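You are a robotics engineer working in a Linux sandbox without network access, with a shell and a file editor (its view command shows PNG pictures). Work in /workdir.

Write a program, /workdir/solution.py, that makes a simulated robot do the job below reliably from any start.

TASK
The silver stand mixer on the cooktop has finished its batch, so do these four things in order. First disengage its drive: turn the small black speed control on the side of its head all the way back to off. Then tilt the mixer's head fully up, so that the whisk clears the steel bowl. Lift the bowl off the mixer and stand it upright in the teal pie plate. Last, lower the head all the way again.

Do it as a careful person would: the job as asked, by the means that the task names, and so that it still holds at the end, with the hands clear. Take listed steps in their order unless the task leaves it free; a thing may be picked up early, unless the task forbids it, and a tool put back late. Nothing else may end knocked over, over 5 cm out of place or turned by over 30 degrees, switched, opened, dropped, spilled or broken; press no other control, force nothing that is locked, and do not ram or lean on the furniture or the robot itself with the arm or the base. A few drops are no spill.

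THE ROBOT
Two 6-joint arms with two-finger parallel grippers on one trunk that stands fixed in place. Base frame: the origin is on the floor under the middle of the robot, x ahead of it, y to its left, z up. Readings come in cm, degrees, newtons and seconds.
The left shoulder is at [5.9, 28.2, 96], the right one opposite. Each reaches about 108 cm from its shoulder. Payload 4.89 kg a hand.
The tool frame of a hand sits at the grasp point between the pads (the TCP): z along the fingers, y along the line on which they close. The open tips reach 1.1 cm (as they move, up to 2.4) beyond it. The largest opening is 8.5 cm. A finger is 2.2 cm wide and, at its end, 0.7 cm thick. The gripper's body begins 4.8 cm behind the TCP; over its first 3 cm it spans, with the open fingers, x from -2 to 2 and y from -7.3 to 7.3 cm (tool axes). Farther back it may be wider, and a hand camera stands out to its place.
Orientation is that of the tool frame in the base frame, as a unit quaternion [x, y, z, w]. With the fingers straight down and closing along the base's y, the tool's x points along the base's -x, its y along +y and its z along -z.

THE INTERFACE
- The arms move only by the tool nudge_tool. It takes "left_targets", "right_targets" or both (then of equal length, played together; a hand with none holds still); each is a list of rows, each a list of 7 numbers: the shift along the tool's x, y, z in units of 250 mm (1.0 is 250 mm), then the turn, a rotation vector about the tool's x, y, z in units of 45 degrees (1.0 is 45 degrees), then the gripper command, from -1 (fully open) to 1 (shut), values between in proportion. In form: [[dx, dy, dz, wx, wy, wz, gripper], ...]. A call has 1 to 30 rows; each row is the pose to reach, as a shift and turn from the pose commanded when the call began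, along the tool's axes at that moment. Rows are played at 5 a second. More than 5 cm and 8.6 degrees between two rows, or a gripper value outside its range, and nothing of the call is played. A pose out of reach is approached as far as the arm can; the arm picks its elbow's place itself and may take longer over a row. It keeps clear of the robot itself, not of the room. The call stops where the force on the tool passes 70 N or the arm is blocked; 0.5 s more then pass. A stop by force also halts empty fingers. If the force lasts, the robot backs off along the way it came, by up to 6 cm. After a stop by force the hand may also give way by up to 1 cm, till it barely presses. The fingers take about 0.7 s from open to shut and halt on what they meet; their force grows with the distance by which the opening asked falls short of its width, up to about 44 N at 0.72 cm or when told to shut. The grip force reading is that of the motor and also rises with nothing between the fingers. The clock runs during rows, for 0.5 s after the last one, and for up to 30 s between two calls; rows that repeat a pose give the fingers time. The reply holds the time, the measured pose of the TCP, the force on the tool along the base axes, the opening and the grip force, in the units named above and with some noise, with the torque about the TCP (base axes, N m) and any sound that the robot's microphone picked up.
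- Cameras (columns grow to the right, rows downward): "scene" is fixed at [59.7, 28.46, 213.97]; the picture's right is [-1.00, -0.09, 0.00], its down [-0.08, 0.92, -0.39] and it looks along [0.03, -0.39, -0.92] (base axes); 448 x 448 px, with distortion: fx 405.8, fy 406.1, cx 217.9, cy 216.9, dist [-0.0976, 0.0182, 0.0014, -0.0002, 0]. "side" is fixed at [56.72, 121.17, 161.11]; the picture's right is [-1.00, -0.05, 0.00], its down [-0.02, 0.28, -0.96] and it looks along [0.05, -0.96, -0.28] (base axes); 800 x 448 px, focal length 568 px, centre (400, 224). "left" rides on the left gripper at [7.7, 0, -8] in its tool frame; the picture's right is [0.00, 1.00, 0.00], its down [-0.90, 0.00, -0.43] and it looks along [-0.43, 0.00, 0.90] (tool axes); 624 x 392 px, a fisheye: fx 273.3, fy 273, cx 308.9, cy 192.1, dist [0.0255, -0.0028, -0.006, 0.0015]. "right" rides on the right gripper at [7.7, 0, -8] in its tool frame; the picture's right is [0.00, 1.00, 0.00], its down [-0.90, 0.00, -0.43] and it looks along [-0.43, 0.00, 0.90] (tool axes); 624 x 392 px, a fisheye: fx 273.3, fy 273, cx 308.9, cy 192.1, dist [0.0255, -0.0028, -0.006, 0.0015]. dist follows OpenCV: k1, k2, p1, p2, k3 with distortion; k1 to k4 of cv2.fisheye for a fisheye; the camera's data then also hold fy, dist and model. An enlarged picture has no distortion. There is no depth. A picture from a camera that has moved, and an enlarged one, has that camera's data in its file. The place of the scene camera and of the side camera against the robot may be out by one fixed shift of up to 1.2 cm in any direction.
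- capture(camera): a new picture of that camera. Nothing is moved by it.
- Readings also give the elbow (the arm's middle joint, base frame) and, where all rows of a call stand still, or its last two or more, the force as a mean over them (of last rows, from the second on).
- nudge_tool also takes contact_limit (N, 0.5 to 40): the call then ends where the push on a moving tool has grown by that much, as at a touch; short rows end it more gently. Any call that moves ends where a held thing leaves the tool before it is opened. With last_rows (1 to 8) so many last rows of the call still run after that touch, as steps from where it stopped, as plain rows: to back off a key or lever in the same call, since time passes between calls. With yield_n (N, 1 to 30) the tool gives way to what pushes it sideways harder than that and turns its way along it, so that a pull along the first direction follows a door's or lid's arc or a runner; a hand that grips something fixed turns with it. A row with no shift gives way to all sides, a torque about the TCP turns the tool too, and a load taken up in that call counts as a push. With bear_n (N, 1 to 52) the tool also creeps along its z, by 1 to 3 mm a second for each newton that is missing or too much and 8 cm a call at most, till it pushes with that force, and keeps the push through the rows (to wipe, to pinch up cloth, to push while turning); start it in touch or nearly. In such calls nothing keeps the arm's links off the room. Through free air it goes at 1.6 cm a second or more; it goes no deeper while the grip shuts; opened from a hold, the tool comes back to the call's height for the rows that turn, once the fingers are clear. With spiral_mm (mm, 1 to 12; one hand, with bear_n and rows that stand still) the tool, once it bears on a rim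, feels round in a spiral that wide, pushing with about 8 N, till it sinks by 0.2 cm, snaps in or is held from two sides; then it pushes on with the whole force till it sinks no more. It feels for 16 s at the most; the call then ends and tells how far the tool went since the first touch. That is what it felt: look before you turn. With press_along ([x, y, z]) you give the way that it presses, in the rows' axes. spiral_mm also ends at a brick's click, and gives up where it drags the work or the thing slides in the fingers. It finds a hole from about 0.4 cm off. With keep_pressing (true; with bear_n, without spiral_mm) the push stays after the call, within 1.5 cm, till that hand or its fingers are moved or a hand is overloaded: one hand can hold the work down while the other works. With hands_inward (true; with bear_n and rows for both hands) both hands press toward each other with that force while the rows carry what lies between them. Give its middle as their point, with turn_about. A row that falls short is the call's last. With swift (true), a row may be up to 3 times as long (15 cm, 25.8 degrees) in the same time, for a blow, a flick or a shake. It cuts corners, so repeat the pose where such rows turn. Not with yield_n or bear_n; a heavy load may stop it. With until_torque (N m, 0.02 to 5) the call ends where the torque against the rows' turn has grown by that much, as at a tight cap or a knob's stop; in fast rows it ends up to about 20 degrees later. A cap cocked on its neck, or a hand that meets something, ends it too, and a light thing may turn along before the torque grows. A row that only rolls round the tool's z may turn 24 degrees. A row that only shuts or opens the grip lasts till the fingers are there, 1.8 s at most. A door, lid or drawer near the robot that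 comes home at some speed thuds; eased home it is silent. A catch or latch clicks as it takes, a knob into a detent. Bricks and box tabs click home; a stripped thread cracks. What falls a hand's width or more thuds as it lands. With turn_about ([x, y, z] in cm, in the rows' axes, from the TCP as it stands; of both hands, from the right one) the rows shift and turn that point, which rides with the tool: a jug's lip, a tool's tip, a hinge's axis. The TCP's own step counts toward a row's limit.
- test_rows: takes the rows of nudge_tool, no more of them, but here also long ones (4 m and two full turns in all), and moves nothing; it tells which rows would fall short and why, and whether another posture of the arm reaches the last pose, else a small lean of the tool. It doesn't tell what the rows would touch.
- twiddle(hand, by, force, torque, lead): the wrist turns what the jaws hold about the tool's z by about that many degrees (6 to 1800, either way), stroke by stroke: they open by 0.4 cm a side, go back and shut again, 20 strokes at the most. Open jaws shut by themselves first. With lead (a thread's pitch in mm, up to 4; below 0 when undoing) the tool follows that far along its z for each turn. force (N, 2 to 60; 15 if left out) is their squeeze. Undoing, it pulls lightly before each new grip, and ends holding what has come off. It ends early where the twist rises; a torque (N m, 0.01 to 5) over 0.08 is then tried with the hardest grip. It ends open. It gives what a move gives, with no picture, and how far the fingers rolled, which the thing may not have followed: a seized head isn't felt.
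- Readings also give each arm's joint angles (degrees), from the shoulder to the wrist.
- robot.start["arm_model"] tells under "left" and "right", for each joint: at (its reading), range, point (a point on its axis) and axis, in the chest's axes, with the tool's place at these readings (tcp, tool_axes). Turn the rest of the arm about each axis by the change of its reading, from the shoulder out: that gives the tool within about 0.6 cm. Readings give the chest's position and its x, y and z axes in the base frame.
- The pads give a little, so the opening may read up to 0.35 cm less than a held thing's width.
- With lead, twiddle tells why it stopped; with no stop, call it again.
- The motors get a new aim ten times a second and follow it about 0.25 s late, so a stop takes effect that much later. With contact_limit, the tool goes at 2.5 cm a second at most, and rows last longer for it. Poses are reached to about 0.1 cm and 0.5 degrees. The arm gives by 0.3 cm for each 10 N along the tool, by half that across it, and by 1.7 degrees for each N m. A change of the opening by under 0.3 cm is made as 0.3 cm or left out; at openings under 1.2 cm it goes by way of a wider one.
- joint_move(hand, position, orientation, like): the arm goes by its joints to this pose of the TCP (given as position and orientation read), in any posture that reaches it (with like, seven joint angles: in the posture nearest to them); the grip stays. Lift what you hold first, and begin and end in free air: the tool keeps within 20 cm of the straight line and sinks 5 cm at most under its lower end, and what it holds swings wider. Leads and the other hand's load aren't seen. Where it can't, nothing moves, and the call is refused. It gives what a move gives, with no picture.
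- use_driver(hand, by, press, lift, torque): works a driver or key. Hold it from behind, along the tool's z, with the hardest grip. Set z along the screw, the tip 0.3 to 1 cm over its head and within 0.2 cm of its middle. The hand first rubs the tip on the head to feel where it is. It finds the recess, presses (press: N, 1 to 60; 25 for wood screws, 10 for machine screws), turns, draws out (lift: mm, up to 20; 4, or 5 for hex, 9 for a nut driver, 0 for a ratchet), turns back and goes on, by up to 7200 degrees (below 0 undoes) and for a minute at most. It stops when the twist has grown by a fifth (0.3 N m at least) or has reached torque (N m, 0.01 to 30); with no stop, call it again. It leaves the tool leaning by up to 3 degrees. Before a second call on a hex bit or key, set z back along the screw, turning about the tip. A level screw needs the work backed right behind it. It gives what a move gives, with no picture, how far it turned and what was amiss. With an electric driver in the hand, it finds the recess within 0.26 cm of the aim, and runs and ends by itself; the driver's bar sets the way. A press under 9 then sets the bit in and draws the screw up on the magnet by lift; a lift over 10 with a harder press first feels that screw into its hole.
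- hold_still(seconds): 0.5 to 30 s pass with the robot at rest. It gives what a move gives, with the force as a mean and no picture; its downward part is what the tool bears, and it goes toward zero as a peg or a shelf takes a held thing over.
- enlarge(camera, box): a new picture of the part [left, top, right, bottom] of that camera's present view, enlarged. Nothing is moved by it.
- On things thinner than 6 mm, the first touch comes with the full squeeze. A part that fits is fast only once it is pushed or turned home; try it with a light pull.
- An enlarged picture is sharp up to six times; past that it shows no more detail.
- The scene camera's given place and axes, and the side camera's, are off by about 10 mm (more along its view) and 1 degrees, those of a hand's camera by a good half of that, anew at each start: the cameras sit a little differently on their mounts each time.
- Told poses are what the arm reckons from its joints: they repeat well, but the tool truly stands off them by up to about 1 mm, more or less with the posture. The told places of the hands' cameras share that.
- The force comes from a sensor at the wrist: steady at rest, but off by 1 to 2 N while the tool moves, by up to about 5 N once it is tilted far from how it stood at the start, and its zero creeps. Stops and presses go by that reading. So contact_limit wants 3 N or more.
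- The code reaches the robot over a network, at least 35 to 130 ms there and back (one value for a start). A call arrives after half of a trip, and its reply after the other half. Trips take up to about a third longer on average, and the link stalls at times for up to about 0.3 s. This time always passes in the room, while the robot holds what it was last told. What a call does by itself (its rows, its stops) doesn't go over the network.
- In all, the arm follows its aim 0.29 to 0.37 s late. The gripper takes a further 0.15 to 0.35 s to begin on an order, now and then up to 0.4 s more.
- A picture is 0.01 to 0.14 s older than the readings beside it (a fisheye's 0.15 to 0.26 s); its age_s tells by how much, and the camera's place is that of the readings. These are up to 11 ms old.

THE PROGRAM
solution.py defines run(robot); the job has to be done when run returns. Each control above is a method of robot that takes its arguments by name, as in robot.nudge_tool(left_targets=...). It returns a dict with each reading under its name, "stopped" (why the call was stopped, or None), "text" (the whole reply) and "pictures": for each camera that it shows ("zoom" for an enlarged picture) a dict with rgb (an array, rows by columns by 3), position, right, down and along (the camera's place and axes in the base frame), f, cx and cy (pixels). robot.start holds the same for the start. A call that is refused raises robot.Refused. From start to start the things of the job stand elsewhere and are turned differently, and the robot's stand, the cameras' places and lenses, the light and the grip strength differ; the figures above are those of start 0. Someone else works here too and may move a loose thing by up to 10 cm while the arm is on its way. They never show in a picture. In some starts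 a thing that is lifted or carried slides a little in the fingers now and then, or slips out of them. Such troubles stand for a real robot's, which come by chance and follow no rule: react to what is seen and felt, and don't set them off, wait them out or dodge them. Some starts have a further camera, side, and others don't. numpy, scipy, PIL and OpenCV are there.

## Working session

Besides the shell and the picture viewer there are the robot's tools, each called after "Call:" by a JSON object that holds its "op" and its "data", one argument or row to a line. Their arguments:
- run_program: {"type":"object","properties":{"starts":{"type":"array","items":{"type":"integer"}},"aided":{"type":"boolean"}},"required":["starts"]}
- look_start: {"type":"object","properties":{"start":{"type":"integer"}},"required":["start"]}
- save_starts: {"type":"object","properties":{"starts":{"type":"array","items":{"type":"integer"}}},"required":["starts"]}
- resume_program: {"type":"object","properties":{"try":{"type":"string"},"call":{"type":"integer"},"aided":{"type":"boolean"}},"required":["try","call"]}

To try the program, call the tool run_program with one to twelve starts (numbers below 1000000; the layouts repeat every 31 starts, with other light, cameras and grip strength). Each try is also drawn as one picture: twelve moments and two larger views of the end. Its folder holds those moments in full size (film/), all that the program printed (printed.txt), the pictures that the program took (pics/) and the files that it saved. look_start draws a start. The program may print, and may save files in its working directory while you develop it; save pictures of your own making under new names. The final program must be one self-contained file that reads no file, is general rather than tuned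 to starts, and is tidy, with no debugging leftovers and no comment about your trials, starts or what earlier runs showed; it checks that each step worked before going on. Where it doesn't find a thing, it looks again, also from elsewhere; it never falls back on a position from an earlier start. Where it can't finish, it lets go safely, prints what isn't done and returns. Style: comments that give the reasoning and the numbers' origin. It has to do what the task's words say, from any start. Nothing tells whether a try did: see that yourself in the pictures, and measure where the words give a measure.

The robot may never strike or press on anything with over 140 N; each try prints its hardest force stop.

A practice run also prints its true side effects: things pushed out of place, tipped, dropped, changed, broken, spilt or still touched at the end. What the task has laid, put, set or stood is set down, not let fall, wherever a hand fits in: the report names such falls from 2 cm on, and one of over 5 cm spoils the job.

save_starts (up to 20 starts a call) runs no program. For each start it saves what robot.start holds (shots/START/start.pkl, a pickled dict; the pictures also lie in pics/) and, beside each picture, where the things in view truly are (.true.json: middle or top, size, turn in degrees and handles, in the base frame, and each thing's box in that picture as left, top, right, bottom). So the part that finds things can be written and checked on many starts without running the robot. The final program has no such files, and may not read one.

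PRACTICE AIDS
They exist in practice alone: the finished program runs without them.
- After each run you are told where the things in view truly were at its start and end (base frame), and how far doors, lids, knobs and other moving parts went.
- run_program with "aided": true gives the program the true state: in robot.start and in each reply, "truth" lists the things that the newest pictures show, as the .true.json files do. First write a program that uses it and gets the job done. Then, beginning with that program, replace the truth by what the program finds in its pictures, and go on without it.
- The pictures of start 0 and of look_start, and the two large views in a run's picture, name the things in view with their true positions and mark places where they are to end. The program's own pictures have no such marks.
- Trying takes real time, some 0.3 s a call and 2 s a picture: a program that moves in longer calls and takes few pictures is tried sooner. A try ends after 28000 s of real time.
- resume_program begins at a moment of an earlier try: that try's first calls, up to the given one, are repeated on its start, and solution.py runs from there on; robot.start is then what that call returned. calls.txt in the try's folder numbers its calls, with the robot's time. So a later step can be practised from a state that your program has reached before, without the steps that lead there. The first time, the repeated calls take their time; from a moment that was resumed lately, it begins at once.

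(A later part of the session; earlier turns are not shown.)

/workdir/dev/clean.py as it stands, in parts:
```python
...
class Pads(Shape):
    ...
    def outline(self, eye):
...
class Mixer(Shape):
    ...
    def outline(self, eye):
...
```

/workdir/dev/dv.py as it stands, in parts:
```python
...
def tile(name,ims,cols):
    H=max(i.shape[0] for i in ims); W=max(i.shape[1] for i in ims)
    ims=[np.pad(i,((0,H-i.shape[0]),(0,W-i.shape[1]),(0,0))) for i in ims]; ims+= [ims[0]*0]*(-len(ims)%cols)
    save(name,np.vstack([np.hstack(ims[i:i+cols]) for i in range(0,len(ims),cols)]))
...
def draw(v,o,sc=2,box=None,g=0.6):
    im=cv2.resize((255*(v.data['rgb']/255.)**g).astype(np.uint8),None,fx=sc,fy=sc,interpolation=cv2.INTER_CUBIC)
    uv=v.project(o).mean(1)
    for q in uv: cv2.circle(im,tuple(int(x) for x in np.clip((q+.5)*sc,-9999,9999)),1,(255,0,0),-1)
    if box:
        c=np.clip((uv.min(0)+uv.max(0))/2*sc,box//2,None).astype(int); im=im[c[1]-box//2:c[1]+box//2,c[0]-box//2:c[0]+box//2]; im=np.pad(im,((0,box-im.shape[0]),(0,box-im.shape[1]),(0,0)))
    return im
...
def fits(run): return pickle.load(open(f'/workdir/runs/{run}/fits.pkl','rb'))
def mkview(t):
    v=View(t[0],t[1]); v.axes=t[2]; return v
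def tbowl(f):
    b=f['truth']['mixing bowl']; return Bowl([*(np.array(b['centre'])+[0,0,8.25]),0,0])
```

```bash
cd /workdir/dev && cat const.py && cat act.py
```

```text
CAMERA, CAMERA_PITCH = np.array([7.7, 0.0, -8.0]), 25.5
TIP_EDGE = np.array([-1.1, 0.0, 2.4])
ARM_STIFFNESS = 66.0
STATIONS = [(54, 34, 132), (48, 24, 142), (62, 34, 140)]
SIDE_HAND = frame([np.sin(np.radians(60)), -np.cos(np.radians(60)), 0], Y)
SIDE_VIEWS = [([-28.5, 28.3, 7.5], 2.4), ([-36, 34, 13], 10)]
DIAL_HAND = frame([np.sin(np.radians(48)), -np.cos(np.radians(48)), 0], Y)
DIAL_GAP, DIAL_STROKE, DIAL_OVERRUN, DIAL_OFF = 4.2, 35, 6, 3
HUB_HAND = frame(X, -UP)
HUB_PINCH, HUB_LEAD, HUB_GAP = np.array([-26.4, 0, HEAD_AXIS]), 1.4, 5.5
HEAD_STIFFNESS, HEAD_AT_STOP = 14.0, 3.0
FOOT_OUT = unit([-0.65, 0.76, 0])
FOOT_HAND = frame(-FOOT_OUT * np.cos(np.radians(56)) - UP * np.sin(np.radians(56)), -FOOT_OUT * -1)
FOOT_SPOT, FOOT_PRESS = np.array([-24.3, 6.0, FOOT_HEIGHT - HINGE_HEIGHT]), 1.2
WATCH_EYES, WATCH_TARGET = [(-58, -3, 20), (-58, -10, 8), (-50, 4, 28)], np.array([-28, 20, -28.0])
RIM_HAND = turn(X, -4) @ frame([0.5, 0, -0.866], -X)
RIM_PINCH, RIM_GAP = np.array([0, 10.05, -1.3]), 4.0
CARRY_HEIGHT = COOKTOP + PLATE_RIM + 1.2
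OFF_MIXER = np.array([-19, 15, 0])
BOWL_UPRIGHT, PLATE_AIM, PLATE_CENTRED = 3.0, 0.6, 2.0
MIXER_SEEN, DIAL_SEEN, FRONT_SEEN, BOWL_SEEN, PLATE_SEEN = 0.27, 0.2, 0.2, 0.22, 0.05
TRIES = 4


# ---------------------------------------------------------------- the arms

class Trouble(Exception):
    """A step didn't go as it should."""


def need(condition, otherwise):
    if not condition:
        raise Trouble(otherwise)


def camera_pose(eye, target, x_hint):
    """The hand's pose that puts its camera at eye, looking at target."""
    axes = frame(target - eye, x_hint) @ turn(Y, CAMERA_PITCH)
    return eye - axes @ CAMERA, axes


class Arm:
    def __init__(self, robot, side):
        self.robot, self.side = robot, side
        self.command = -1.0
        self.read(robot.start)
        self.aim = self.position, self.axes
        self.camera = CAMERA
        self.pad_views = []
        self.calibrate(robot.start["pictures"][side])

    def read(self, reply):
        self.position = np.array(reply[f"{self.side}_position"])
        self.axes = Rotation.from_quat(reply[f"{self.side}_orientation"]).as_matrix()
        self.force = np.array(reply.get(f"{self.side}_mean force", reply[f"{self.side}_force"]))
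        self.gap = reply[f"{self.side}_finger_gap"]

    def calibrate(self, picture):
        """Finds the camera's true place on the hand from where the open pads show in its pictures."""
        view = View(picture, CAMERA)
        view.axes = self.axes.T @ view.axes
        self.pad_views.append(view)
        self.camera = CAMERA - fit([Pads([0, 0, 0])], self.pad_views, [2.0, 1.4, 2.4], 0.16).position

    def look(self, close_up=None):
        """A view from this hand; with close_up, an enlarged one of that point."""
        picture = self.robot.capture(camera=self.side)["pictures"][self.side]
        if self.command == -1 and len(self.pad_views) < 2:      # a second background guards against a false match
            self.calibrate(picture)
        view = View(picture, self.position + self.axes @ self.camera)
        if close_up is None:
            return view
        height, width = picture["rgb"].shape[:2]
        half = 90
        x, y = np.clip(view.project(close_up), half, [width - half, height - half]).astype(int).tolist()
        reply = self.robot.enlarge(camera=self.side, box=[x - half, y - half, x + half, y + half])
        return View(reply["pictures"]["zoom"], view.eye)

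    def follow(self, poses, **options):
        """Plays poses on from the one last commanded, and rests at the end. Tells why it stopped, if it did."""
        # Two rows at rest let the arm settle, and give a mean force.
        poses = [*poses, poses[-1], poses[-1]]
        for first in range(0, len(poses), 30):
            part, (origin, axes) = poses[first:first + 30], self.aim
            rows = [[*(axes.T @ (p - origin) / 25).tolist(),
                     *(Rotation.from_matrix(axes.T @ r).as_rotvec(degrees=True) / 45).tolist(), self.command]
                    for p, r in part]
            reply = self.robot.nudge_tool(**{f"{self.side}_targets": rows}, **options)
            self.read(reply)
            self.aim = (self.position, self.axes) if reply["stopped"] else part[-1]
            if reply["stopped"]:
                return reply["stopped"]
        return None

    def line(self, position, axes, step):
        origin, start = self.aim
        twist = Rotation.from_matrix(start.T @ axes).as_rotvec(degrees=True)
        count = int(max(np.linalg.norm(position - origin) / step, np.linalg.norm(twist) / (2 * step))) + 1
        return [(origin + (position - origin) * k, start @ Rotation.from_rotvec(twist * k, degrees=True).as_matrix())
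                for k in np.arange(1, count + 1) / count]

    def travel(self, position, axes=None, step=3.0):
        """Goes straight through free air, step cm a row."""
        self.aim = self.position, self.axes
        stopped = self.follow(self.line(position, self.axes if axes is None else axes, step))
        need(not stopped, f"the {self.side} arm was stopped ({stopped})")
        need(np.linalg.norm(self.position - position) < 1.0, f"the {self.side} arm fell short")

    def feel(self, shift, limit=4.0):
        """Goes slowly by this shift till it touches something; tells whether it did."""
        self.aim = self.position, self.axes
        return bool(self.follow(self.line(self.position + shift, self.axes, 0.3), contact_limit=limit))

    def ease(self, shift):
        """Shifts the commanded pose; against something stiff this changes the push rather than the place."""
        self.follow(self.line(self.aim[0] + shift, self.aim[1], 0.3))

    def grip(self, gap):
        self.command = max(-1.0, 1 - 2 * gap / 8.5)
        self.follow([self.aim])


# ---------------------------------------------------------------- the job

class Job:
    def __init__(self, robot):
        self.robot = robot
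        self.left, self.right = Arm(robot, "left"), Arm(robot, "right")
        self.mixer = self.bowl = self.plate = None

    # ---- the mixer

    def search_mixer(self, view):
        """The best match for the mixer anywhere within the arms' reach, with its nose toward the robot."""
        guesses = [Mixer([90, 0, COOKTOP + HINGE_HEIGHT, yaw, 0]) for yaw in range(-36, 37, 6)]
        return fit(guesses, [view], [26, 36, 0], 1.3)

    def find_mixer(self):
        """Finds the mixer roughly from the room's camera, and makes sure of it from a safe distance."""
        rough = self.search_mixer(View(self.robot.capture(camera="scene")["pictures"]["scene"]))
        for station in STATIONS:
            self.left.travel(*camera_pose(np.array(station), rough.on_head([-10, 0, 0]), X + Y))
            view = self.left.look()
            guesses = [Mixer([*rough.position[:2], COOKTOP + HINGE_HEIGHT, rough.yaw + d, 0]) for d in (-6, 0, 6)]
            mixer = fit(guesses, [view], [5, 5, 1], 1.0)
            if mixer.score < MIXER_SEEN:
                mixer = self.search_mixer(view)
            if mixer.score >= MIXER_SEEN:
                return mixer
        raise Trouble("the mixer is not to be seen")

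    def look_at_mixer(self):
        """Measures the mixer's place and its head's tilt from the side, with the left hand."""
        self.mixer = self.mixer or self.find_mixer()
        for offset, reach in SIDE_VIEWS:
            self.left.travel(self.mixer.at(offset), self.mixer.axes @ SIDE_HAND)
            guesses = [self.mixer.tilted(tilt) for tilt in np.linspace(0, HEAD_RANGE, 11)]
            seen = fit(guesses, [self.left.look()], [reach, reach, 0.8], 0.8)
            if seen.score >= MIXER_SEEN:
                # It stands on the cooktop, which gives its height better than the picture does.
                self.mixer = Mixer([*seen.position[:2], COOKTOP + HINGE_HEIGHT, seen.yaw, seen.tilt])
                return
        raise Trouble("the mixer is lost from sight")

    # ---- the speed control

    @staticmethod
    def dial_pose(dial, roll, distance):
        """The left hand with its fingertips' leading edge on the dial's axis, this far out from the head."""
        axes = dial.axes @ turn(-Y, roll) @ DIAL_HAND
        return dial.position + distance * dial.axes[:, 1] - axes @ TIP_EDGE, axes

    def look_at_dial(self):
        rough = Dial([*self.mixer.on_head(DIAL), 0], self.mixer.axes)
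        guesses = [rough.at_pose([*rough.position, angle]) for angle in np.arange(0, DIAL_RANGE + 1, 10)]
        self.left.grip(DIAL_GAP)
        for roll, distance in ((0, 8), (20, 11), (0, 5)):
            self.left.travel(*self.dial_pose(rough, roll, distance))
            dial = fit(guesses, [self.left.look(close_up=rough.position)], [1.4, 0, 1.4], 0.14)
            if dial.score >= DIAL_SEEN:
                return dial
        raise Trouble("the speed control is not to be seen")

    def turn_dial(self, dial):
        """One stroke toward off. The disc is round, so the pinch holds even where it isn't along the paddle."""
        left, out = self.left, dial.axes[:, 1]
        roll = np.clip(dial.angle, 0, DIAL_STROKE)
        left.travel(*self.dial_pose(dial, roll, 2.5), step=2)
        try:
            need(left.feel(-4.5 * out), "the fingers didn't meet the head")
            depth = (left.position - self.dial_pose(dial, roll, 0)[0]) @ out
            need(depth < 0.8, "the fingers met the speed control instead of straddling it")
            left.ease(0.5 * out)            # the tips reach farther as they shut
            left.grip(0)
            need(abs(left.gap - 2 * DISC_RADIUS) < 0.7, "the fingers missed the speed control")
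            position, axes = left.aim
            turns = [turn(out, angle) for angle in np.linspace(0, roll + DIAL_OVERRUN, 16)[1:]]
            left.follow([(dial.position + q @ (position - dial.position), q @ axes) for q in turns])
        finally:
            left.grip(DIAL_GAP)
            left.travel(left.position + 5 * out, step=1.5)

    def switch_off(self):
        self.look_at_mixer()
        dial = self.look_at_dial()
        for _ in range(int(DIAL_RANGE / DIAL_STROKE) + 1):
            self.turn_dial(dial)
            dial = self.look_at_dial()
            if dial.angle < DIAL_OFF:
                return
        raise Trouble(f"the speed control still stands {dial.angle:.0f} degrees from off")

    # ---- the head

    def hub_pose(self, tilt, distance):
        """The right hand this far short of pinching the hub. It pitches only half as much as the head.

        Pitched as much as the head, the wrist would be out of reach at the top; the pads pivot on the hub.
        """
        axes = self.mixer.axes @ turn(Y, tilt / 2) @ HUB_HAND
        return self.mixer.tilted(tilt).on_head(HUB_PINCH) - (HUB_LEAD + distance) * axes[:, 2], axes

    def take_hub(self, tilt):
        """Pinches the hub, and corrects the mixer's place by what the right hand sees and feels of it."""
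        right, side = self.right, self.mixer.axes[:, 1]
        right.travel(*self.hub_pose(tilt, 7), step=2)
        seen = fit([self.mixer], [right.look()], [1.5, 1.5, 1.0], 0.4)
        need(seen.score >= FRONT_SEEN, "the head's nose is not to be seen")
        self.mixer = self.mixer.shifted(side * ((seen.on_head(HUB_PINCH) - self.mixer.on_head(HUB_PINCH)) @ side))
        right.grip(HUB_GAP)
        right.travel(*self.hub_pose(tilt, 2.5), step=1.5)
        ahead = right.axes[:, 2]
        need(right.feel(5 * ahead), "the fingers didn't meet the head's nose")
        right.ease(-0.4 * ahead)            # the tips reach farther as they shut
        right.grip(0)
        need(abs(right.gap - 2 * HUB_RADIUS) < 0.4, "the fingers missed the hub")
        self.mixer = self.mixer.shifted(ahead * ((right.position - self.hub_pose(tilt, 0)[0]) @ ahead))

    def swing(self, tilt, goal):
        """Takes the pinched head along its arc till it is felt to stand against the stop at goal."""
        right, sign = self.right, np.sign(goal - tilt)
        offset = right.aim[0] - self.hub_pose(tilt, 0)[0]

        def way(at):
            return sign * unit(np.cross(self.mixer.axes[:, 1], self.hub_pose(at, 0)[0] - self.mixer.position))

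        def go(to):
            """Goes on to that tilt and gives the force that the head then sets against the way."""
            nonlocal tilt, offset
            # A push across the arc comes of errors in the hinge's place; beyond the sensor's own error, give way.
            across = right.force - way(tilt) * (right.force @ way(tilt))
            offset = offset + (across - np.clip(across, -5, 5)) / ARM_STIFFNESS
            poses = [self.hub_pose(at, 0) for at in np.linspace(tilt, to, int(abs(to - tilt) / 1.2) + 2)[1:]]
            stopped = right.follow([(position + offset, axes) for position, axes in poses])
            need(not stopped, f"the head's swing was stopped ({stopped})")
            need(abs(right.gap - 2 * HUB_RADIUS) < 0.5, "the hub slipped out of the fingers")
            tilt = to
            return -right.force @ way(tilt)

        near = goal - sign * 3
        for to in np.linspace(tilt, near, int(abs(near - tilt) / 12) + 2)[1:]:
            friction = go(to)
        # Degree by degree now: at the stop the force grows by over 10 N for each.
        for _ in range(10):
            force = go(tilt + sign)
            if force > friction + 6:
                go(tilt - sign * 0.8 * force / HEAD_STIFFNESS)      # unwind the arm before letting go
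                return
        raise Trouble("the head's stop was not felt")

    def foot_pose(self, out, up):
        """The left hand's shut fingertips on the foot's front corner, leaning away from the bowl."""
        axes = self.mixer.axes @ FOOT_HAND
        return self.mixer.at(FOOT_SPOT + out * FOOT_OUT + up * UP) - axes @ (TIP_EDGE * [-1, 1, 1]), axes

    def hold_foot(self):
        """The hinge is stiff enough to tip the whole mixer backward, so the left hand holds its foot down."""
        left = self.left
        left.travel(*self.foot_pose(3, 3), step=2)
        left.travel(*self.foot_pose(0, 1.5), step=1)
        free = left.force[2]
        need(left.feel(-3 * UP, 6), "the fingers didn't meet the mixer's foot")
        left.ease(-FOOT_PRESS * UP)
        need(left.force[2] - free > 10, "the fingers don't bear on the mixer's foot")

    def set_head(self, goal):
        """Brings the head against its stop at goal."""
        self.look_at_mixer()
        tilt, raising = np.clip(self.mixer.tilt, 0, HEAD_RANGE), goal > 0
        tilt = 0 if tilt < HEAD_AT_STOP else HEAD_RANGE if tilt > HEAD_RANGE - HEAD_AT_STOP else tilt
        if tilt == goal:
            return
        self.mixer = self.mixer.tilted(tilt)
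        self.right.grip(8.5)
        self.right.travel(*self.hub_pose(tilt, 15))
        if raising:
            self.left.grip(0)
            self.left.travel(*self.foot_pose(14, 16))
        try:
            self.take_hub(tilt)
            if raising:
                self.hold_foot()
            self.swing(tilt, goal)
        finally:
            self.right.grip(8.5)
            self.right.travel(self.right.position - 12 * self.right.axes[:, 2], step=2)
            if raising:
                self.left.ease(2 * UP)
                self.left.travel(*self.foot_pose(14, 16), step=2)
        self.left.grip(8.5)
        self.look_at_mixer()
        need(abs(self.mixer.tilt - goal) < HEAD_AT_STOP, f"the head stands at {self.mixer.tilt:.0f} degrees")

    # ---- the bowl

    def watch(self, bowl, held=False):
        """Measures bowl and plate, with the right hand as a watcher over the cooktop's front."""
        for eye in WATCH_EYES:
            pose = camera_pose(self.mixer.at(eye), self.mixer.at(WATCH_TARGET), -X)
            if np.linalg.norm(pose[0] - self.right.position) > 1:
                self.right.travel(*pose)
            views = [self.right.look(), self.left.look()]
            self.bowl = fit([bowl], views, [2.5, 2.5, 2.5], 0.6)
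            if self.bowl.score < BOWL_SEEN and not held:
                guesses = [Bowl([*bowl.position[:2], COOKTOP + BOWL_HEIGHT + 1.5, 0, 0])]
                self.bowl = fit(guesses, views[:1], [30, 30, 1.5], 1.0)
            self.plate, score = fit_plate(views[:1], self.bowl, self.mixer.at(WATCH_TARGET), 36)
            if self.bowl.score >= BOWL_SEEN and score >= PLATE_SEEN:
                return
        raise Trouble("the bowl is not to be seen" if self.bowl.score < BOWL_SEEN else "the plate is not to be seen")

    def rim_pose(self, distance):
        """The left hand this far short of straddling the rim, on the bowl's left side."""
        axes = self.bowl.axes @ RIM_HAND
        return self.bowl.position + self.bowl.axes @ RIM_PINCH - distance * axes[:, 2], axes

    def take_bowl(self):
        left = self.left
        left.grip(RIM_GAP)
        for distance, aside in ((9, [-7, 7, 0]), (7, [0, 0, 0])):
            position, axes = self.rim_pose(distance)
            left.travel(position + aside, axes, step=2)
            self.bowl = fit([self.bowl], [left.look()], [2, 2, 1], 0.5)
            need(self.bowl.score >= BOWL_SEEN, "the bowl is not where it was")
        left.travel(*self.rim_pose(5), step=1)
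        need(not left.feel(5 * left.axes[:, 2], 5), "the fingers met the bowl's rim")
        self.empty = left.force[2]
        left.grip(0)
        need(0.3 < left.gap < 1.5, "the fingers missed the bowl's rim")

    def carry(self, foot):
        """Moves the held bowl so that it is upright with its foot there, and looks how it has come along."""
        left, bowl = self.left, self.bowl
        level = bowl.axes.T if bowl.lean > BOWL_UPRIGHT else np.eye(3)
        rim = foot + BOWL_HEIGHT * UP
        left.travel(rim + level @ (left.position - bowl.position), level @ left.axes, step=1.0)
        need(left.gap > 0.3, "the bowl slipped out of the fingers")
        self.watch(Bowl([*rim, 0, 0]), held=True)

    def place_bowl(self):
        """Carries the bowl low, in short legs; each allows for a slide in the fingers and a shifted plate."""
        left = self.left
        self.carry(np.array([*self.bowl.foot[:2], CARRY_HEIGHT]))
        for _ in range(12):
            here = self.bowl.position
            off_mixer = self.mixer.at(OFF_MIXER)
            goal = off_mixer if np.linalg.norm((here - self.mixer.at([WHISK_X, 0, 0]))[:2]) < 8 else self.plate
            way = (goal - here)[:2]
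            distance = np.linalg.norm(way)
            if self.bowl.foot[2] < CARRY_HEIGHT - 0.6 and distance > PLATE_AIM:
                way = 0 * way               # up first, or it would drag the plate along
            elif distance < PLATE_AIM and self.bowl.lean < BOWL_UPRIGHT:
                drop = self.bowl.foot[2] - COOKTOP - PLATE_FLOOR
                start = left.position[2]
                if left.feel(-(drop + 1.5) * UP) and start - left.position[2] > drop - 1.0:
                    return
                self.watch(self.bowl.shifted((left.position[2] - start) * UP), held=True)
                way = 0 * way
            self.carry(np.array([*(here[:2] + way * min(1, 15 / max(distance, 1e-6))), CARRY_HEIGHT]))
        raise Trouble("the bowl doesn't come to stand in the plate")

    def release_bowl(self, down):
        left = self.left
        if not down and left.command == 1 and left.gap > 0.3:
            left.feel(-7 * UP)
        left.ease(-0.15 * UP)
        left.grip(RIM_GAP)
        left.travel(left.position - 8 * left.axes[:, 2], step=1.5)

    def bowl_in_plate(self):
        bowl = self.bowl
        return (np.linalg.norm((bowl.foot - self.plate)[:2]) < PLATE_CENTRED and bowl.lean < 2 * BOWL_UPRIGHT
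                and bowl.foot[2] < COOKTOP + PLATE_FLOOR + 1.2)

    def move_bowl(self):
        on_mixer = Bowl([*self.mixer.at([WHISK_X, 0, FOOT_HEIGHT + BOWL_HEIGHT - HINGE_HEIGHT]), 0, 0])
        self.right.grip(8.5)
        self.watch(self.bowl or on_mixer)
        if not self.bowl_in_plate():
            down = False
            try:
                self.take_bowl()
                self.place_bowl()
                down = True
            finally:
                self.release_bowl(down)
            self.watch(Bowl([*self.plate[:2], COOKTOP + PLATE_FLOOR + BOWL_HEIGHT, 0, 0]))
            need(self.bowl_in_plate(), "the bowl doesn't stand in the plate")
        self.left.travel(np.array([*self.left.position[:2], max(self.left.position[2], COOKTOP + 35)]))
        self.left.grip(8.5)


def run(robot):
    job = Job(robot)
    steps = [("turn the speed control off", job.switch_off),
             ("tilt the head up", lambda: job.set_head(HEAD_RANGE)),
             ("stand the bowl in the plate", job.move_bowl),
             ("lower the head", lambda: job.set_head(0))]
    for done, (name, step) in enumerate(steps):
        for _ in range(TRIES):
            try:
                step()
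                break
            except (Trouble, robot.Refused) as trouble:
                print(f"Trying to {name}: {trouble}.")
        else:
            print("Not done: " + "; ".join(name for name, _ in steps[done:]) + ".")
            return
    print("Done.")
```

```bash
cd /workdir/dev && cat log.py && cat dv.py && cat k3.py && ls ../runs runs 2>/dev/null
```

```text
# ======================================================= DEV LOGGING
import pickle as _pk, time as _time
np.set_printoptions(precision=2, suppress=True, linewidth=200)
_L = dict(fits=[], truth={}, robot=None, job=None)
def _truth(reply):
    tr = reply.get("truth")
    if tr:
        for t in (tr["things"] if isinstance(tr, dict) else tr): _L["truth"][t["name"]] = t
class _Spy:
    def __init__(s, r): s._r = r; s.start = r.start; s.Refused = r.Refused; _truth(r.start)
    def __getattr__(s, n):
        f = getattr(s._r, n)
        def g(**k):
            r = f(**k); _truth(r)
            if n in ("capture", "enlarge"):
                for p in r["pictures"].values():
                    p["cam"] = k["camera"]; p["truth"] = dict(_L["truth"]); p["fresh"] = [t["name"] for t in (r.get("truth") or [])]
                    a = getattr(_L["job"], k["camera"], None)
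                    if a is not None: p["tool"] = (a.position, a.axes, a.gap)
            if n == "nudge_tool":
                h = "left" if "left_targets" in k else "right"
                import sys; fr = sys._getframe(1); names = []
                while fr and len(names) < 4:
                    if fr.f_code.co_name not in ("follow", "g", "<lambda>"): names.append(fr.f_code.co_name)
                    fr = fr.f_back
                print("  .", h[0], "<".join(names[:2]), r["t"], np.array(r[h + "_position"]), "F", np.array(r.get(h + "_mean force", r[h + "_force"])), "gap", r[h + "_finger_gap"],
                      *(["| L", np.array(r["left_force"]), r["left_position"][2]] if "go" in names else []), (r["stopped"] or "")[:150], *[v for kk, v in r.items() if "sound" in kk or "hear" in kk])
            return r
        return g
def _true_pose(shape):
    T = _L["truth"]
    try:
        if isinstance(shape, Mixer): h = T["silver mixer head"]; return np.array([*h["pivot"], np.degrees(np.arctan2(-h["axis"][0], h["axis"][1])), h["now"]])
        if isinstance(shape, Dial): d = T["silver mixer speed dial"]; return np.array([*d["pivot"], d["now"]])
        if isinstance(shape, Bowl): b = T["mixing bowl"]; return np.array([*(np.array(b["centre"]) + [0, 0, 8.25]), 0, 0]), b.get("tilt")
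    except KeyError: pass
_fit, _fit_plate, _run, _Job = fit, fit_plate, run, Job
def fit(guesses, views, reach, step, *a, **k):
    t0 = _time.time(); r = _fit(guesses, views, reach, step, *a, **k); t = _true_pose(r); extra = ""
    if isinstance(t, tuple): t, extra = t[0], "true tilt %s" % t[1]
    print("FIT", type(r).__name__, [v.data.get("cam", "")[:1] for v in views], r.pose, "score %.2f" % r.score, *(["ERR", r.pose - t] if t is not None else []), extra, "%.1fs" % (_time.time() - t0))
    _L["fits"].append(dict(kind=type(r).__name__, views=[(v.data, v.eye, v.axes) for v in views], guesses=[g.pose for g in guesses], reach=reach, step=step, pose=r.pose, score=r.score, truth=dict(_L["truth"])))
    return r
def fit_plate(views, bowl, near, reach):
    c, s = _fit_plate(views, bowl, near, reach); t = _L["truth"].get("pie plate")
    print("FIT plate", c, "score %.2f" % s, *(["ERR", (c - t["centre"])[:2]] if t else []))
    _L["fits"].append(dict(kind="plate", views=[(v.data, v.eye, v.axes) for v in views], bowl=bowl.pose, near=near, reach=reach, pose=c, score=s, truth=dict(_L["truth"])))
    return c, s
class Job(_Job):
    def __init__(self, robot):
        _L["job"] = self; super().__init__(robot)
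def run(robot):
    import builtins, io
    out = open("log.txt", "w"); real = builtins.print
    def quiet(*a, **k):
        real(*a, file=out, flush=True)
        if a and isinstance(a[0], str) and a[0].startswith(("Try", "Not", "Done")): real(*a)
    globals()["print"] = quiet
    try: _run(_Spy(robot))
    finally: _pk.dump(_L["fits"], open("fits.pkl", "wb"))
import see,pickle,json,glob,time,numpy as np,cv2
from see import *
from PIL import Image
np.set_printoptions(precision=2,suppress=True,linewidth=170)
def save(name,*ims):
    H=max(i.shape[0] for i in ims)
    Image.fromarray(np.hstack([np.pad(i,((0,H-i.shape[0]),(0,0),(0,0))) for i in ims])).save(f'/workdir/pics/{name}.png')
def tile(name,ims,cols):
    H=max(i.shape[0] for i in ims); W=max(i.shape[1] for i in ims)
    ims=[np.pad(i,((0,H-i.shape[0]),(0,W-i.shape[1]),(0,0))) for i in ims]; ims+= [ims[0]*0]*(-len(ims)%cols)
    save(name,np.vstack([np.hstack(ims[i:i+cols]) for i in range(0,len(ims),cols)]))
def truth(s):
    T={}
    for f in glob.glob(f'/workdir/shots/{s}/pics/*.true.json'):
        for t in json.load(open(f))['things']: T[t['name']]=t
    return T
def start(s): return pickle.load(open(f'/workdir/shots/{s}/start.pkl','rb'))
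def draw(v,o,sc=2,box=None,g=0.6):
    im=cv2.resize((255*(v.data['rgb']/255.)**g).astype(np.uint8),None,fx=sc,fy=sc,interpolation=cv2.INTER_CUBIC)
    uv=v.project(o).mean(1)
    for q in uv: cv2.circle(im,tuple(int(x) for x in np.clip((q+.5)*sc,-9999,9999)),1,(255,0,0),-1)
    if box:
        c=np.clip((uv.min(0)+uv.max(0))/2*sc,box//2,None).astype(int); im=im[c[1]-box//2:c[1]+box//2,c[0]-box//2:c[0]+box//2]; im=np.pad(im,((0,box-im.shape[0]),(0,box-im.shape[1]),(0,0)))
    return im
CAM=np.array([7.7,0,-8.])
def inhand(pic,p,R):
    v=View(pic,CAM); v.axes=R.T@v.axes; return v
def spose(d,h): return np.array(d[h+'_position']),Rotation.from_quat(d[h+'_orientation']).as_matrix()
def mount(views):
    f=fit([Pads([0,0,0])],views,[1.8,1.4,2.4],0.16); return -f.position,f.score
def fits(run): return pickle.load(open(f'/workdir/runs/{run}/fits.pkl','rb'))
def mkview(t):
    v=View(t[0],t[1]); v.axes=t[2]; return v
def tbowl(f):
    b=f['truth']['mixing bowl']; return Bowl([*(np.array(b['centre'])+[0,0,8.25]),0,0])
import clean as c, kin, numpy as np,pickle
from dv import start,truth
np.set_printoptions(precision=1,suppress=True,linewidth=170)
def clear(q,P):
    pts=kin.fk('right',q)[2]; best=99
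    for t in np.linspace(0,1,12):
        p=pts[3]*(1-t)+pts[4]*t; r=6.7 if t>0.9 or t<0.1 else 4.5
        d=np.hypot(max(0,(P[0]-67)-p[0]),max(0,p[1]-(P[1]-37)))-r; best=min(best,d)
    return best
def walk(name,poses,q,P):
    o=kin.follow('right',poses,q); cl=[clear(x,P) for x,_ in o]
    print('  %-8s err %.1f clear min %.1f end %.1f'%(name,max(e for _,e in o),min(cl),cl[-1]),o[-1][0],poses[-1][0]); return o[-1][0]
EYES=[(-60,0,10),(-58,-3,20),(-64,6,2)]; TG=np.array([-25,22,-20.])
for s in (0,1,6,7,9):
    d=start(s); P=np.array(truth(s)['silver mixer head']['pivot']); q=d['right_joint angles']; print(s,P,'start clear %.1f'%clear(q,P))
    j=c.Job.__new__(c.Job); j.mixer=c.Mixer([*P,0,0])
    cur=kin.fk('right',q)[:2]
    seq=[('pre0',j.hub_pose(0,15)),('hub0',j.hub_pose(0,0)),('hub25',j.hub_pose(25,0)),('hub50',j.hub_pose(50,0)),('back',j.hub_pose(50,12))]
    seq+=[('w%d'%i,c.camera_pose(j.mixer.at(e),j.mixer.at(TG),-c.X)) for i,e in enumerate(EYES+EYES[:1])]+[('pre50',j.hub_pose(50,15))]
    for n,po in seq: q=walk(n,kin.line(*cur,*po),q,P); cur=po
../runs:
003_start0
004_start0
005_start0
006_start0
007_start0
008_start0
009_start1
009_start11
009_start13
009_start23
009_start3
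009_start6
009_start7
009_start9
010_start1
011_start1
011_start6
```

```bash
cd /workdir/dev && grep -n "FIT Bowl\|FIT plate\|Try\|Not\|Done" ../runs/011_start1/log.txt | head -40; echo; grep -n "FIT Bowl\|FIT plate\|Try\|Not\|Done" ../runs/011_start6/log.txt | head -50; python3 -c "
from dv import *
F=fits('011_start6')
for f in F:
    if f['kind']=='Bowl': print(f['truth']['mixing bowl']); break
print(F[-1]['truth'].keys()); print(F[-1]['truth']['pie plate'])
"; nproc
```

```text
59:FIT Bowl ['r', 'l'] [ 74.87 -14.9  111.17  -0.28   0.63] score 0.35 ERR [-0.83  0.3   0.32 -0.28  0.63] true tilt 0 0.5s
60:FIT plate [61.11 12.21 94.5 ] score 0.44 ERR [-0.19  0.41]
64:FIT Bowl ['l'] [ 76.49 -15.7  110.99  -0.44  -0.5 ] score 0.50 ERR [ 0.79 -0.5   0.14 -0.44 -0.5 ] true tilt 0 0.2s
66:FIT Bowl ['l'] [ 75.8  -15.2  111.03  -0.09  -0.2 ] score 0.52 ERR [ 0.1  -0.    0.18 -0.09 -0.2 ] true tilt 0 0.3s
71:FIT Bowl ['r', 'l'] [ 73.36 -16.04 112.94   1.54  -0.65] score 0.16 ERR [-2.74 -0.84  0.79  1.54 -0.65] true tilt 2 0.4s
72:FIT plate [61.11 12.21 94.5 ] score 0.46 ERR [-0.19  0.41]
74:FIT Bowl ['r', 'l'] [ 76.85 -14.92 112.32  -1.65  -1.21] score 0.20 ERR [ 0.75  0.28  0.07 -1.65 -1.21] true tilt 2 0.5s
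75:FIT plate [61.21 12.11 94.5 ] score 0.42 ERR [-0.09  0.31]
77:FIT Bowl ['r', 'l'] [ 79.03 -15.29 108.05   2.03  -6.78] score 0.20 ERR [ 2.93 -0.09 -4.2   2.03 -6.78] true tilt 2 0.5s
78:FIT plate [61.11 12.21 94.5 ] score 0.26 ERR [-0.19  0.41]
83:Trying to stand the bowl in the plate: the bowl is not to be seen.
86:FIT Bowl ['r', 'l'] [ 74.87 -15.34 111.35   1.37  -0.45] score 0.29 ERR [-1.23  0.06  0.5   1.37 -0.45] true tilt 0 0.5s
87:FIT plate [61.11 12.11 94.5 ] score 0.47 ERR [-0.19  0.31]
90:FIT Bowl ['l'] [ 76.73 -15.47 111.08  -0.44  -0.23] score 0.50 ERR [ 0.63 -0.07  0.23 -0.44 -0.23] true tilt 0 0.2s
92:FIT Bowl ['l'] [ 76.34 -15.39 111.03  -0.64   0.16] score 0.52 ERR [ 0.24  0.01  0.18 -0.64  0.16] true tilt 0 0.2s
97:FIT Bowl ['r', 'l'] [ 76.88 -15.6  112.22   0.35  -0.28] score 0.14 ERR [ 0.08 -0.   -0.23  0.35 -0.28] true tilt 3 0.4s
98:FIT plate [61.21 12.21 94.5 ] score 0.44 ERR [-0.09  0.41]
100:FIT Bowl ['r', 'l'] [ 77.2  -15.09 112.28  -1.27   1.34] score 0.20 ERR [ 0.4   0.61 -0.17 -1.27  1.34] true tilt 3 0.5s
101:FIT plate [61.31 12.11 94.5 ] score 0.41 ERR [0.01 0.31]
103:FIT Bowl ['r', 'l'] [ 76.38 -14.99 112.89  -3.4    1.8 ] score 0.19 ERR [-0.32  0.71  0.44 -3.4   1.8 ] true tilt 3 0.6s
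104:FIT plate [61.11 12.21 94.5 ] score 0.25 ERR [-0.19  0.41]
109:Trying to stand the bowl in the plate: the bowl is not to be seen.
112:FIT Bowl ['r', 'l'] [ 76.77 -16.02 110.93  -0.83   0.81] score 0.30 ERR [ 0.27  0.08  0.08 -0.83  0.81] true tilt 0 0.4s
113:FIT plate [61.11 12.21 94.5 ] score 0.46 ERR [-0.19  0.41]
116:FIT Bowl ['l'] [ 77.16 -16.27 111.06  -0.74  -0.48] score 0.53 ERR [ 0.66 -0.17  0.21 -0.74 -0.48] true tilt 0 0.2s
118:FIT Bowl ['l'] [ 76.9  -16.15 111.1   -0.59   1.05] score 0.55 ERR [ 0.4   0.05  0.25 -0.59  1.05] true tilt 0 0.2s
123:FIT Bowl ['r', 'l'] [ 75.54 -16.72 112.6   -2.04   2.06] score 0.15 ERR [-1.56 -0.32  0.45 -2.04  2.06] true tilt 2 0.5s
124:FIT plate [61.11 12.21 94.5 ] score 0.45 ERR [-0.19  0.41]
126:FIT Bowl ['r', 'l'] [ 76.58 -16.11 112.5   -1.63   1.29] score 0.20 ERR [-0.52  0.29  0.35 -1.63  1.29] true tilt 2 0.4s
127:FIT plate [61.21 12.11 94.5 ] score 0.42 ERR [-0.09  0.31]
129:FIT Bowl ['r', 'l'] [ 79.09 -16.17 109.48  -4.64  -2.08] score 0.17 ERR [ 1.99  0.13 -2.67 -4.64 -2.08] true tilt 2 0.5s
130:FIT plate [61.01 12.31 94.5 ] score 0.29 ERR [-0.29  0.51]
135:Trying to stand the bowl in the plate: the bowl is not to be seen.
138:FIT Bowl ['r', 'l'] [ 77.19 -16.39 110.87  -0.71   0.62] score 0.32 ERR [ 0.39  0.11  0.02 -0.71  0.62] true tilt 0 0.5s
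139:FIT plate [61.01 12.11 94.5 ] score 0.47 ERR [-0.29  0.31]
142:FIT Bowl ['l'] [ 77.56 -16.83 110.94  -1.11  -0.69] score 0.52 ERR [ 0.76 -0.33  0.09 -1.11 -0.69] true tilt 0 0.3s
144:FIT Bowl ['l'] [ 77.24 -16.49 111.08  -0.21   1.  ] score 0.54 ERR [ 0.44  0.01  0.23 -0.21  1.  ] true tilt 0 0.2s
149:FIT Bowl ['r', 'l'] [ 77.   -16.21 112.35  -0.63   0.73] score 0.16 ERR [-0.7   0.09  0.3  -0.63  0.73] true tilt 1 0.5s
150:FIT plate [61.11 12.21 94.5 ] score 0.45 ERR [-0.19  0.41]
152:FIT Bowl ['r', 'l'] [ 77.81 -16.18 112.23  -1.11   0.06] score 0.20 ERR [ 0.11  0.22  0.18 -1.11  0.06] true tilt 1 0.4s

59:FIT Bowl ['r', 'l'] [ 80.82 -10.11 111.12   0.32   0.27] score 0.31 ERR [0.22 0.09 0.27 0.32 0.27] true tilt 0 0.4s
60:FIT plate [80.3  18.15 94.5 ] score 0.36 ERR [ 0.4  -0.05]
64:FIT Bowl ['l'] [ 80.89 -10.3  110.73  -0.36   0.74] score 0.59 ERR [ 0.29 -0.1  -0.12 -0.36  0.74] true tilt 0 0.2s
66:FIT Bowl ['l'] [ 80.83 -10.12 110.96  -0.47   1.58] score 0.54 ERR [ 0.23  0.08  0.11 -0.47  1.58] true tilt 0 0.2s
71:FIT Bowl ['r', 'l'] [ 80.33 -10.79 113.07   0.6    0.  ] score 0.22 ERR [-0.37 -0.39  0.62  0.6   0.  ] true tilt 3 0.5s
72:FIT plate [80.2  18.15 94.5 ] score 0.36 ERR [ 0.3  -0.05]
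78:Trying to stand the bowl in the plate: the right arm was stopped (stopped in row 6 (right hand): the arm was blocked; the commanded pose is now the measured one).
81:FIT Bowl ['r', 'l'] [ 80.81 -10.87 110.94   0.26   0.32] score 0.39 ERR [ 0.21 -0.17  0.09  0.26  0.32] true tilt 0 0.4s
82:FIT plate [80.2  18.15 94.5 ] score 0.36 ERR [ 0.3  -0.05]
85:FIT Bowl ['l'] [ 80.91 -11.09 110.78   0.21   0.49] score 0.58 ERR [ 0.31 -0.39 -0.07  0.21  0.49] true tilt 0 0.2s
87:FIT Bowl ['l'] [ 80.82 -10.63 110.91  -0.25   1.83] score 0.57 ERR [ 0.22  0.07  0.06 -0.25  1.83] true tilt 0 0.3s
92:FIT Bowl ['r', 'l'] [ 82.   -10.24 112.41  -2.17  -0.19] score 0.22 ERR [ 1.3   0.36 -0.04 -2.17 -0.19] true tilt 2 0.4s
93:FIT plate [80.2  18.15 94.5 ] score 0.36 ERR [ 0.3  -0.05]
99:Trying to stand the bowl in the plate: the right arm was stopped (stopped in row 6 (right hand): the arm was blocked; the commanded pose is now the measured one).
102:FIT Bowl ['r', 'l'] [ 80.7  -10.82 111.01   0.31   0.79] score 0.40 ERR [ 0.2  -0.02  0.16  0.31  0.79] true tilt 0 0.5s
103:FIT plate [80.2  18.15 94.5 ] score 0.35 ERR [ 0.3  -0.05]
106:FIT Bowl ['l'] [ 80.74 -10.97 110.76  -0.52   0.99] score 0.56 ERR [ 0.24 -0.17 -0.09 -0.52  0.99] true tilt 0 0.2s
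108:FIT Bowl ['l'] [ 80.76 -10.66 110.87  -0.44   1.64] score 0.57 ERR [ 0.26  0.14  0.02 -0.44  1.64] true tilt 0 0.2s
113:FIT Bowl ['r', 'l'] [ 81.49 -10.55 111.52   2.4   -0.25] score 0.22 ERR [ 0.79 -0.15  0.07  2.4  -0.25] true tilt 2 0.5s
114:FIT plate [80.3  18.15 94.5 ] score 0.35 ERR [ 0.4  -0.05]
116:FIT Bowl ['r', 'l'] [ 81.53 -10.78 112.46   1.8   -1.03] score 0.25 ERR [ 0.83 -0.38  0.01  1.8  -1.03] true tilt 1 0.5s
117:FIT plate [80.3  18.15 94.5 ] score 0.35 ERR [ 0.4  -0.05]
119:FIT Bowl ['r', 'l'] [ 80.12   4.39 111.99   3.01  -3.19] score 0.35 ERR [ 1.42 -0.11 -0.16  3.01 -3.19] true tilt 1 0.4s
120:FIT plate [80.4  18.45 94.5 ] score 0.24 ERR [0.5  0.25]
122:FIT Bowl ['r', 'l'] [ 80.58  18.87 112.5   -2.8    2.22] score 0.32 ERR [ 1.58  0.87 -0.05 -2.8   2.22] true tilt 4 0.5s
123:FIT plate [80.4  18.35 94.5 ] score 0.25 ERR [0.5  0.15]
125:FIT Bowl ['r', 'l'] [ 80.41  18.34 112.2   -0.41   0.71] score 0.34 ERR [ 1.31  0.44  0.05 -0.41  0.71] true tilt 0 0.5s
126:FIT plate [80.4  18.35 94.5 ] score 0.25 ERR [0.5  0.15]
131:FIT Bowl ['r', 'l'] [ 79.25  17.86 108.5   -0.25  -0.09] score 0.52 ERR [ 0.15  0.06  0.05 -0.25 -0.09] true tilt 0 0.4s
132:FIT plate [80.9  18.35 94.5 ] score 0.00 ERR [1.   0.15]
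134:Trying to stand the bowl in the plate: the right arm was stopped (stopped in row 6 (right hand): the arm was blocked; the commanded pose is now the measured one).
137:FIT Bowl ['r', 'l'] [ 79.31  17.93 108.48  -0.34  -0.04] score 0.53 ERR [ 0.21  0.13  0.03 -0.34 -0.04] true tilt 0 0.4s
138:FIT plate [80.2  18.05 94.5 ] score 0.02 ERR [ 0.3  -0.15]
140:Trying to stand the bowl in the plate: the right arm was stopped (stopped in row 6 (right hand): the arm was blocked; the commanded pose is now the measured one).
141:Not done: stand the bowl in the plate; lower the head.
{'name': 'mixing bowl', 'centre': [80.6, -10.2, 102.6], 'size': [20.6, 20.6, 16.5], 'yaw': -93.0, 'tilt': 0, 'foot_top_z': [94.3, 110.8]}
dict_keys(['silver mixer speed dial', 'silver mixer head', 'mixing bowl', 'pie plate', 'glass jar', 'mug', 'silver mixer whisk', 'oven dial', 'front left burner knob', 'stand mixer', 'front right burner knob', 'back left burner knob', 'back right burner knob', 'oven door'])
{'name': 'pie plate', 'centre': [79.9, 18.2, 93.0], 'size': [18.4, 17.5, 3.0], 'yaw': 129.0, 'tilt': 0, 'foot_top_z': [91.5, 94.5]}
2
```

```bash
cd /workdir/dev && cat > h1.py <<'EOF'
from dv import *
F=fits('011_start6')
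B=[f for f in F if f['kind']=='Bowl']
for i,f in enumerate(B): print(i,len(f['views']),f['pose'],f['truth']['mixing bowl'], f['views'][-1][0].get('tool',[0,0,0])[2])
ims=[]
for i in (3,13,14,15):
    f=B[i]
    for t in f['views']:
        v=mkview(t); ims.append(draw(v,tbowl(f).outline(v.eye),sc=1))
tile('h1',ims,2)
EOF
python3 h1.py
```

```text
0 2 [ 80.82 -10.11 111.12   0.32   0.27] {'name': 'mixing bowl', 'centre': [80.6, -10.2, 102.6], 'size': [20.6, 20.6, 16.5], 'yaw': -93.0, 'tilt': 0, 'foot_top_z': [94.3, 110.8]} 8.53
1 1 [ 80.89 -10.3  110.73  -0.36   0.74] {'name': 'mixing bowl', 'centre': [80.6, -10.2, 102.6], 'size': [20.6, 20.6, 16.5], 'yaw': -93.0, 'tilt': 0, 'foot_top_z': [94.3, 110.8]} 4.05
2 1 [ 80.83 -10.12 110.96  -0.47   1.58] {'name': 'mixing bowl', 'centre': [80.6, -10.2, 102.6], 'size': [20.6, 20.6, 16.5], 'yaw': -93.0, 'tilt': 0, 'foot_top_z': [94.3, 110.8]} 4.05
3 2 [ 80.33 -10.79 113.07   0.6    0.  ] {'name': 'mixing bowl', 'centre': [80.7, -10.4, 104.2], 'size': [20.6, 20.6, 16.5], 'yaw': -90.0, 'tilt': 3, 'foot_top_z': [95.5, 112.9]} 0.75
4 2 [ 80.81 -10.87 110.94   0.26   0.32] {'name': 'mixing bowl', 'centre': [80.6, -10.7, 102.6], 'size': [20.6, 20.6, 16.5], 'yaw': -90.0, 'tilt': 0, 'foot_top_z': [94.3, 110.8]} 4.01
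5 1 [ 80.91 -11.09 110.78   0.21   0.49] {'name': 'mixing bowl', 'centre': [80.6, -10.7, 102.6], 'size': [20.6, 20.6, 16.5], 'yaw': -90.0, 'tilt': 0, 'foot_top_z': [94.3, 110.8]} 4.01
6 1 [ 80.82 -10.63 110.91  -0.25   1.83] {'name': 'mixing bowl', 'centre': [80.6, -10.7, 102.6], 'size': [20.6, 20.6, 16.5], 'yaw': -90.0, 'tilt': 0, 'foot_top_z': [94.3, 110.8]} 4.01
7 2 [ 82.   -10.24 112.41  -2.17  -0.19] {'name': 'mixing bowl', 'centre': [80.7, -10.6, 104.2], 'size': [20.6, 20.6, 16.5], 'yaw': -86.0, 'tilt': 2, 'foot_top_z': [95.4, 113.0]} 0.71
8 2 [ 80.7  -10.82 111.01   0.31   0.79] {'name': 'mixing bowl', 'centre': [80.5, -10.8, 102.6], 'size': [20.6, 20.6, 16.5], 'yaw': -88.0, 'tilt': 0, 'foot_top_z': [94.3, 110.8]} 3.94
9 1 [ 80.74 -10.97 110.76  -0.52   0.99] {'name': 'mixing bowl', 'centre': [80.5, -10.8, 102.6], 'size': [20.6, 20.6, 16.5], 'yaw': -88.0, 'tilt': 0, 'foot_top_z': [94.3, 110.8]} 3.94
10 1 [ 80.76 -10.66 110.87  -0.44   1.64] {'name': 'mixing bowl', 'centre': [80.5, -10.8, 102.6], 'size': [20.6, 20.6, 16.5], 'yaw': -88.0, 'tilt': 0, 'foot_top_z': [94.3, 110.8]} 3.94
11 2 [ 81.49 -10.55 111.52   2.4   -0.25] {'name': 'mixing bowl', 'centre': [80.7, -10.4, 103.2], 'size': [20.6, 20.6, 16.5], 'yaw': -84.0, 'tilt': 2, 'foot_top_z': [94.5, 111.9]} 0.71
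12 2 [ 81.53 -10.78 112.46   1.8   -1.03] {'name': 'mixing bowl', 'centre': [80.7, -10.4, 104.2], 'size': [20.6, 20.6, 16.5], 'yaw': -84.0, 'tilt': 1, 'foot_top_z': [95.6, 112.7]} 0.71
13 2 [ 80.12   4.39 111.99   3.01  -3.19] {'name': 'mixing bowl', 'centre': [78.7, 4.5, 103.9], 'size': [20.6, 20.6, 16.5], 'yaw': -84.0, 'tilt': 1, 'foot_top_z': [95.4, 112.5]} 0.71
14 2 [ 80.58  18.87 112.5   -2.8    2.22] {'name': 'mixing bowl', 'centre': [79.0, 18.0, 104.3], 'size': [20.6, 20.6, 16.5], 'yaw': -80.0, 'tilt': 4, 'foot_top_z': [95.1, 113.4]} 0.54
15 2 [ 80.41  18.34 112.2   -0.41   0.71] {'name': 'mixing bowl', 'centre': [79.1, 17.9, 103.9], 'size': [20.6, 20.6, 16.5], 'yaw': -80.0, 'tilt': 0, 'foot_top_z': [95.6, 112.3]} 0.54
16 2 [ 79.25  17.86 108.5   -0.25  -0.09] {'name': 'mixing bowl', 'centre': [79.1, 17.8, 100.2], 'size': [20.6, 20.6, 16.5], 'yaw': -81.0, 'tilt': 0, 'foot_top_z': [91.9, 108.4]} 4.01
17 2 [ 79.31  17.93 108.48  -0.34  -0.04] {'name': 'mixing bowl', 'centre': [79.1, 17.8, 100.2], 'size': [20.6, 20.6, 16.5], 'yaw': -81.0, 'tilt': 0, 'foot_top_z': [91.9, 108.4]} 4.01
```

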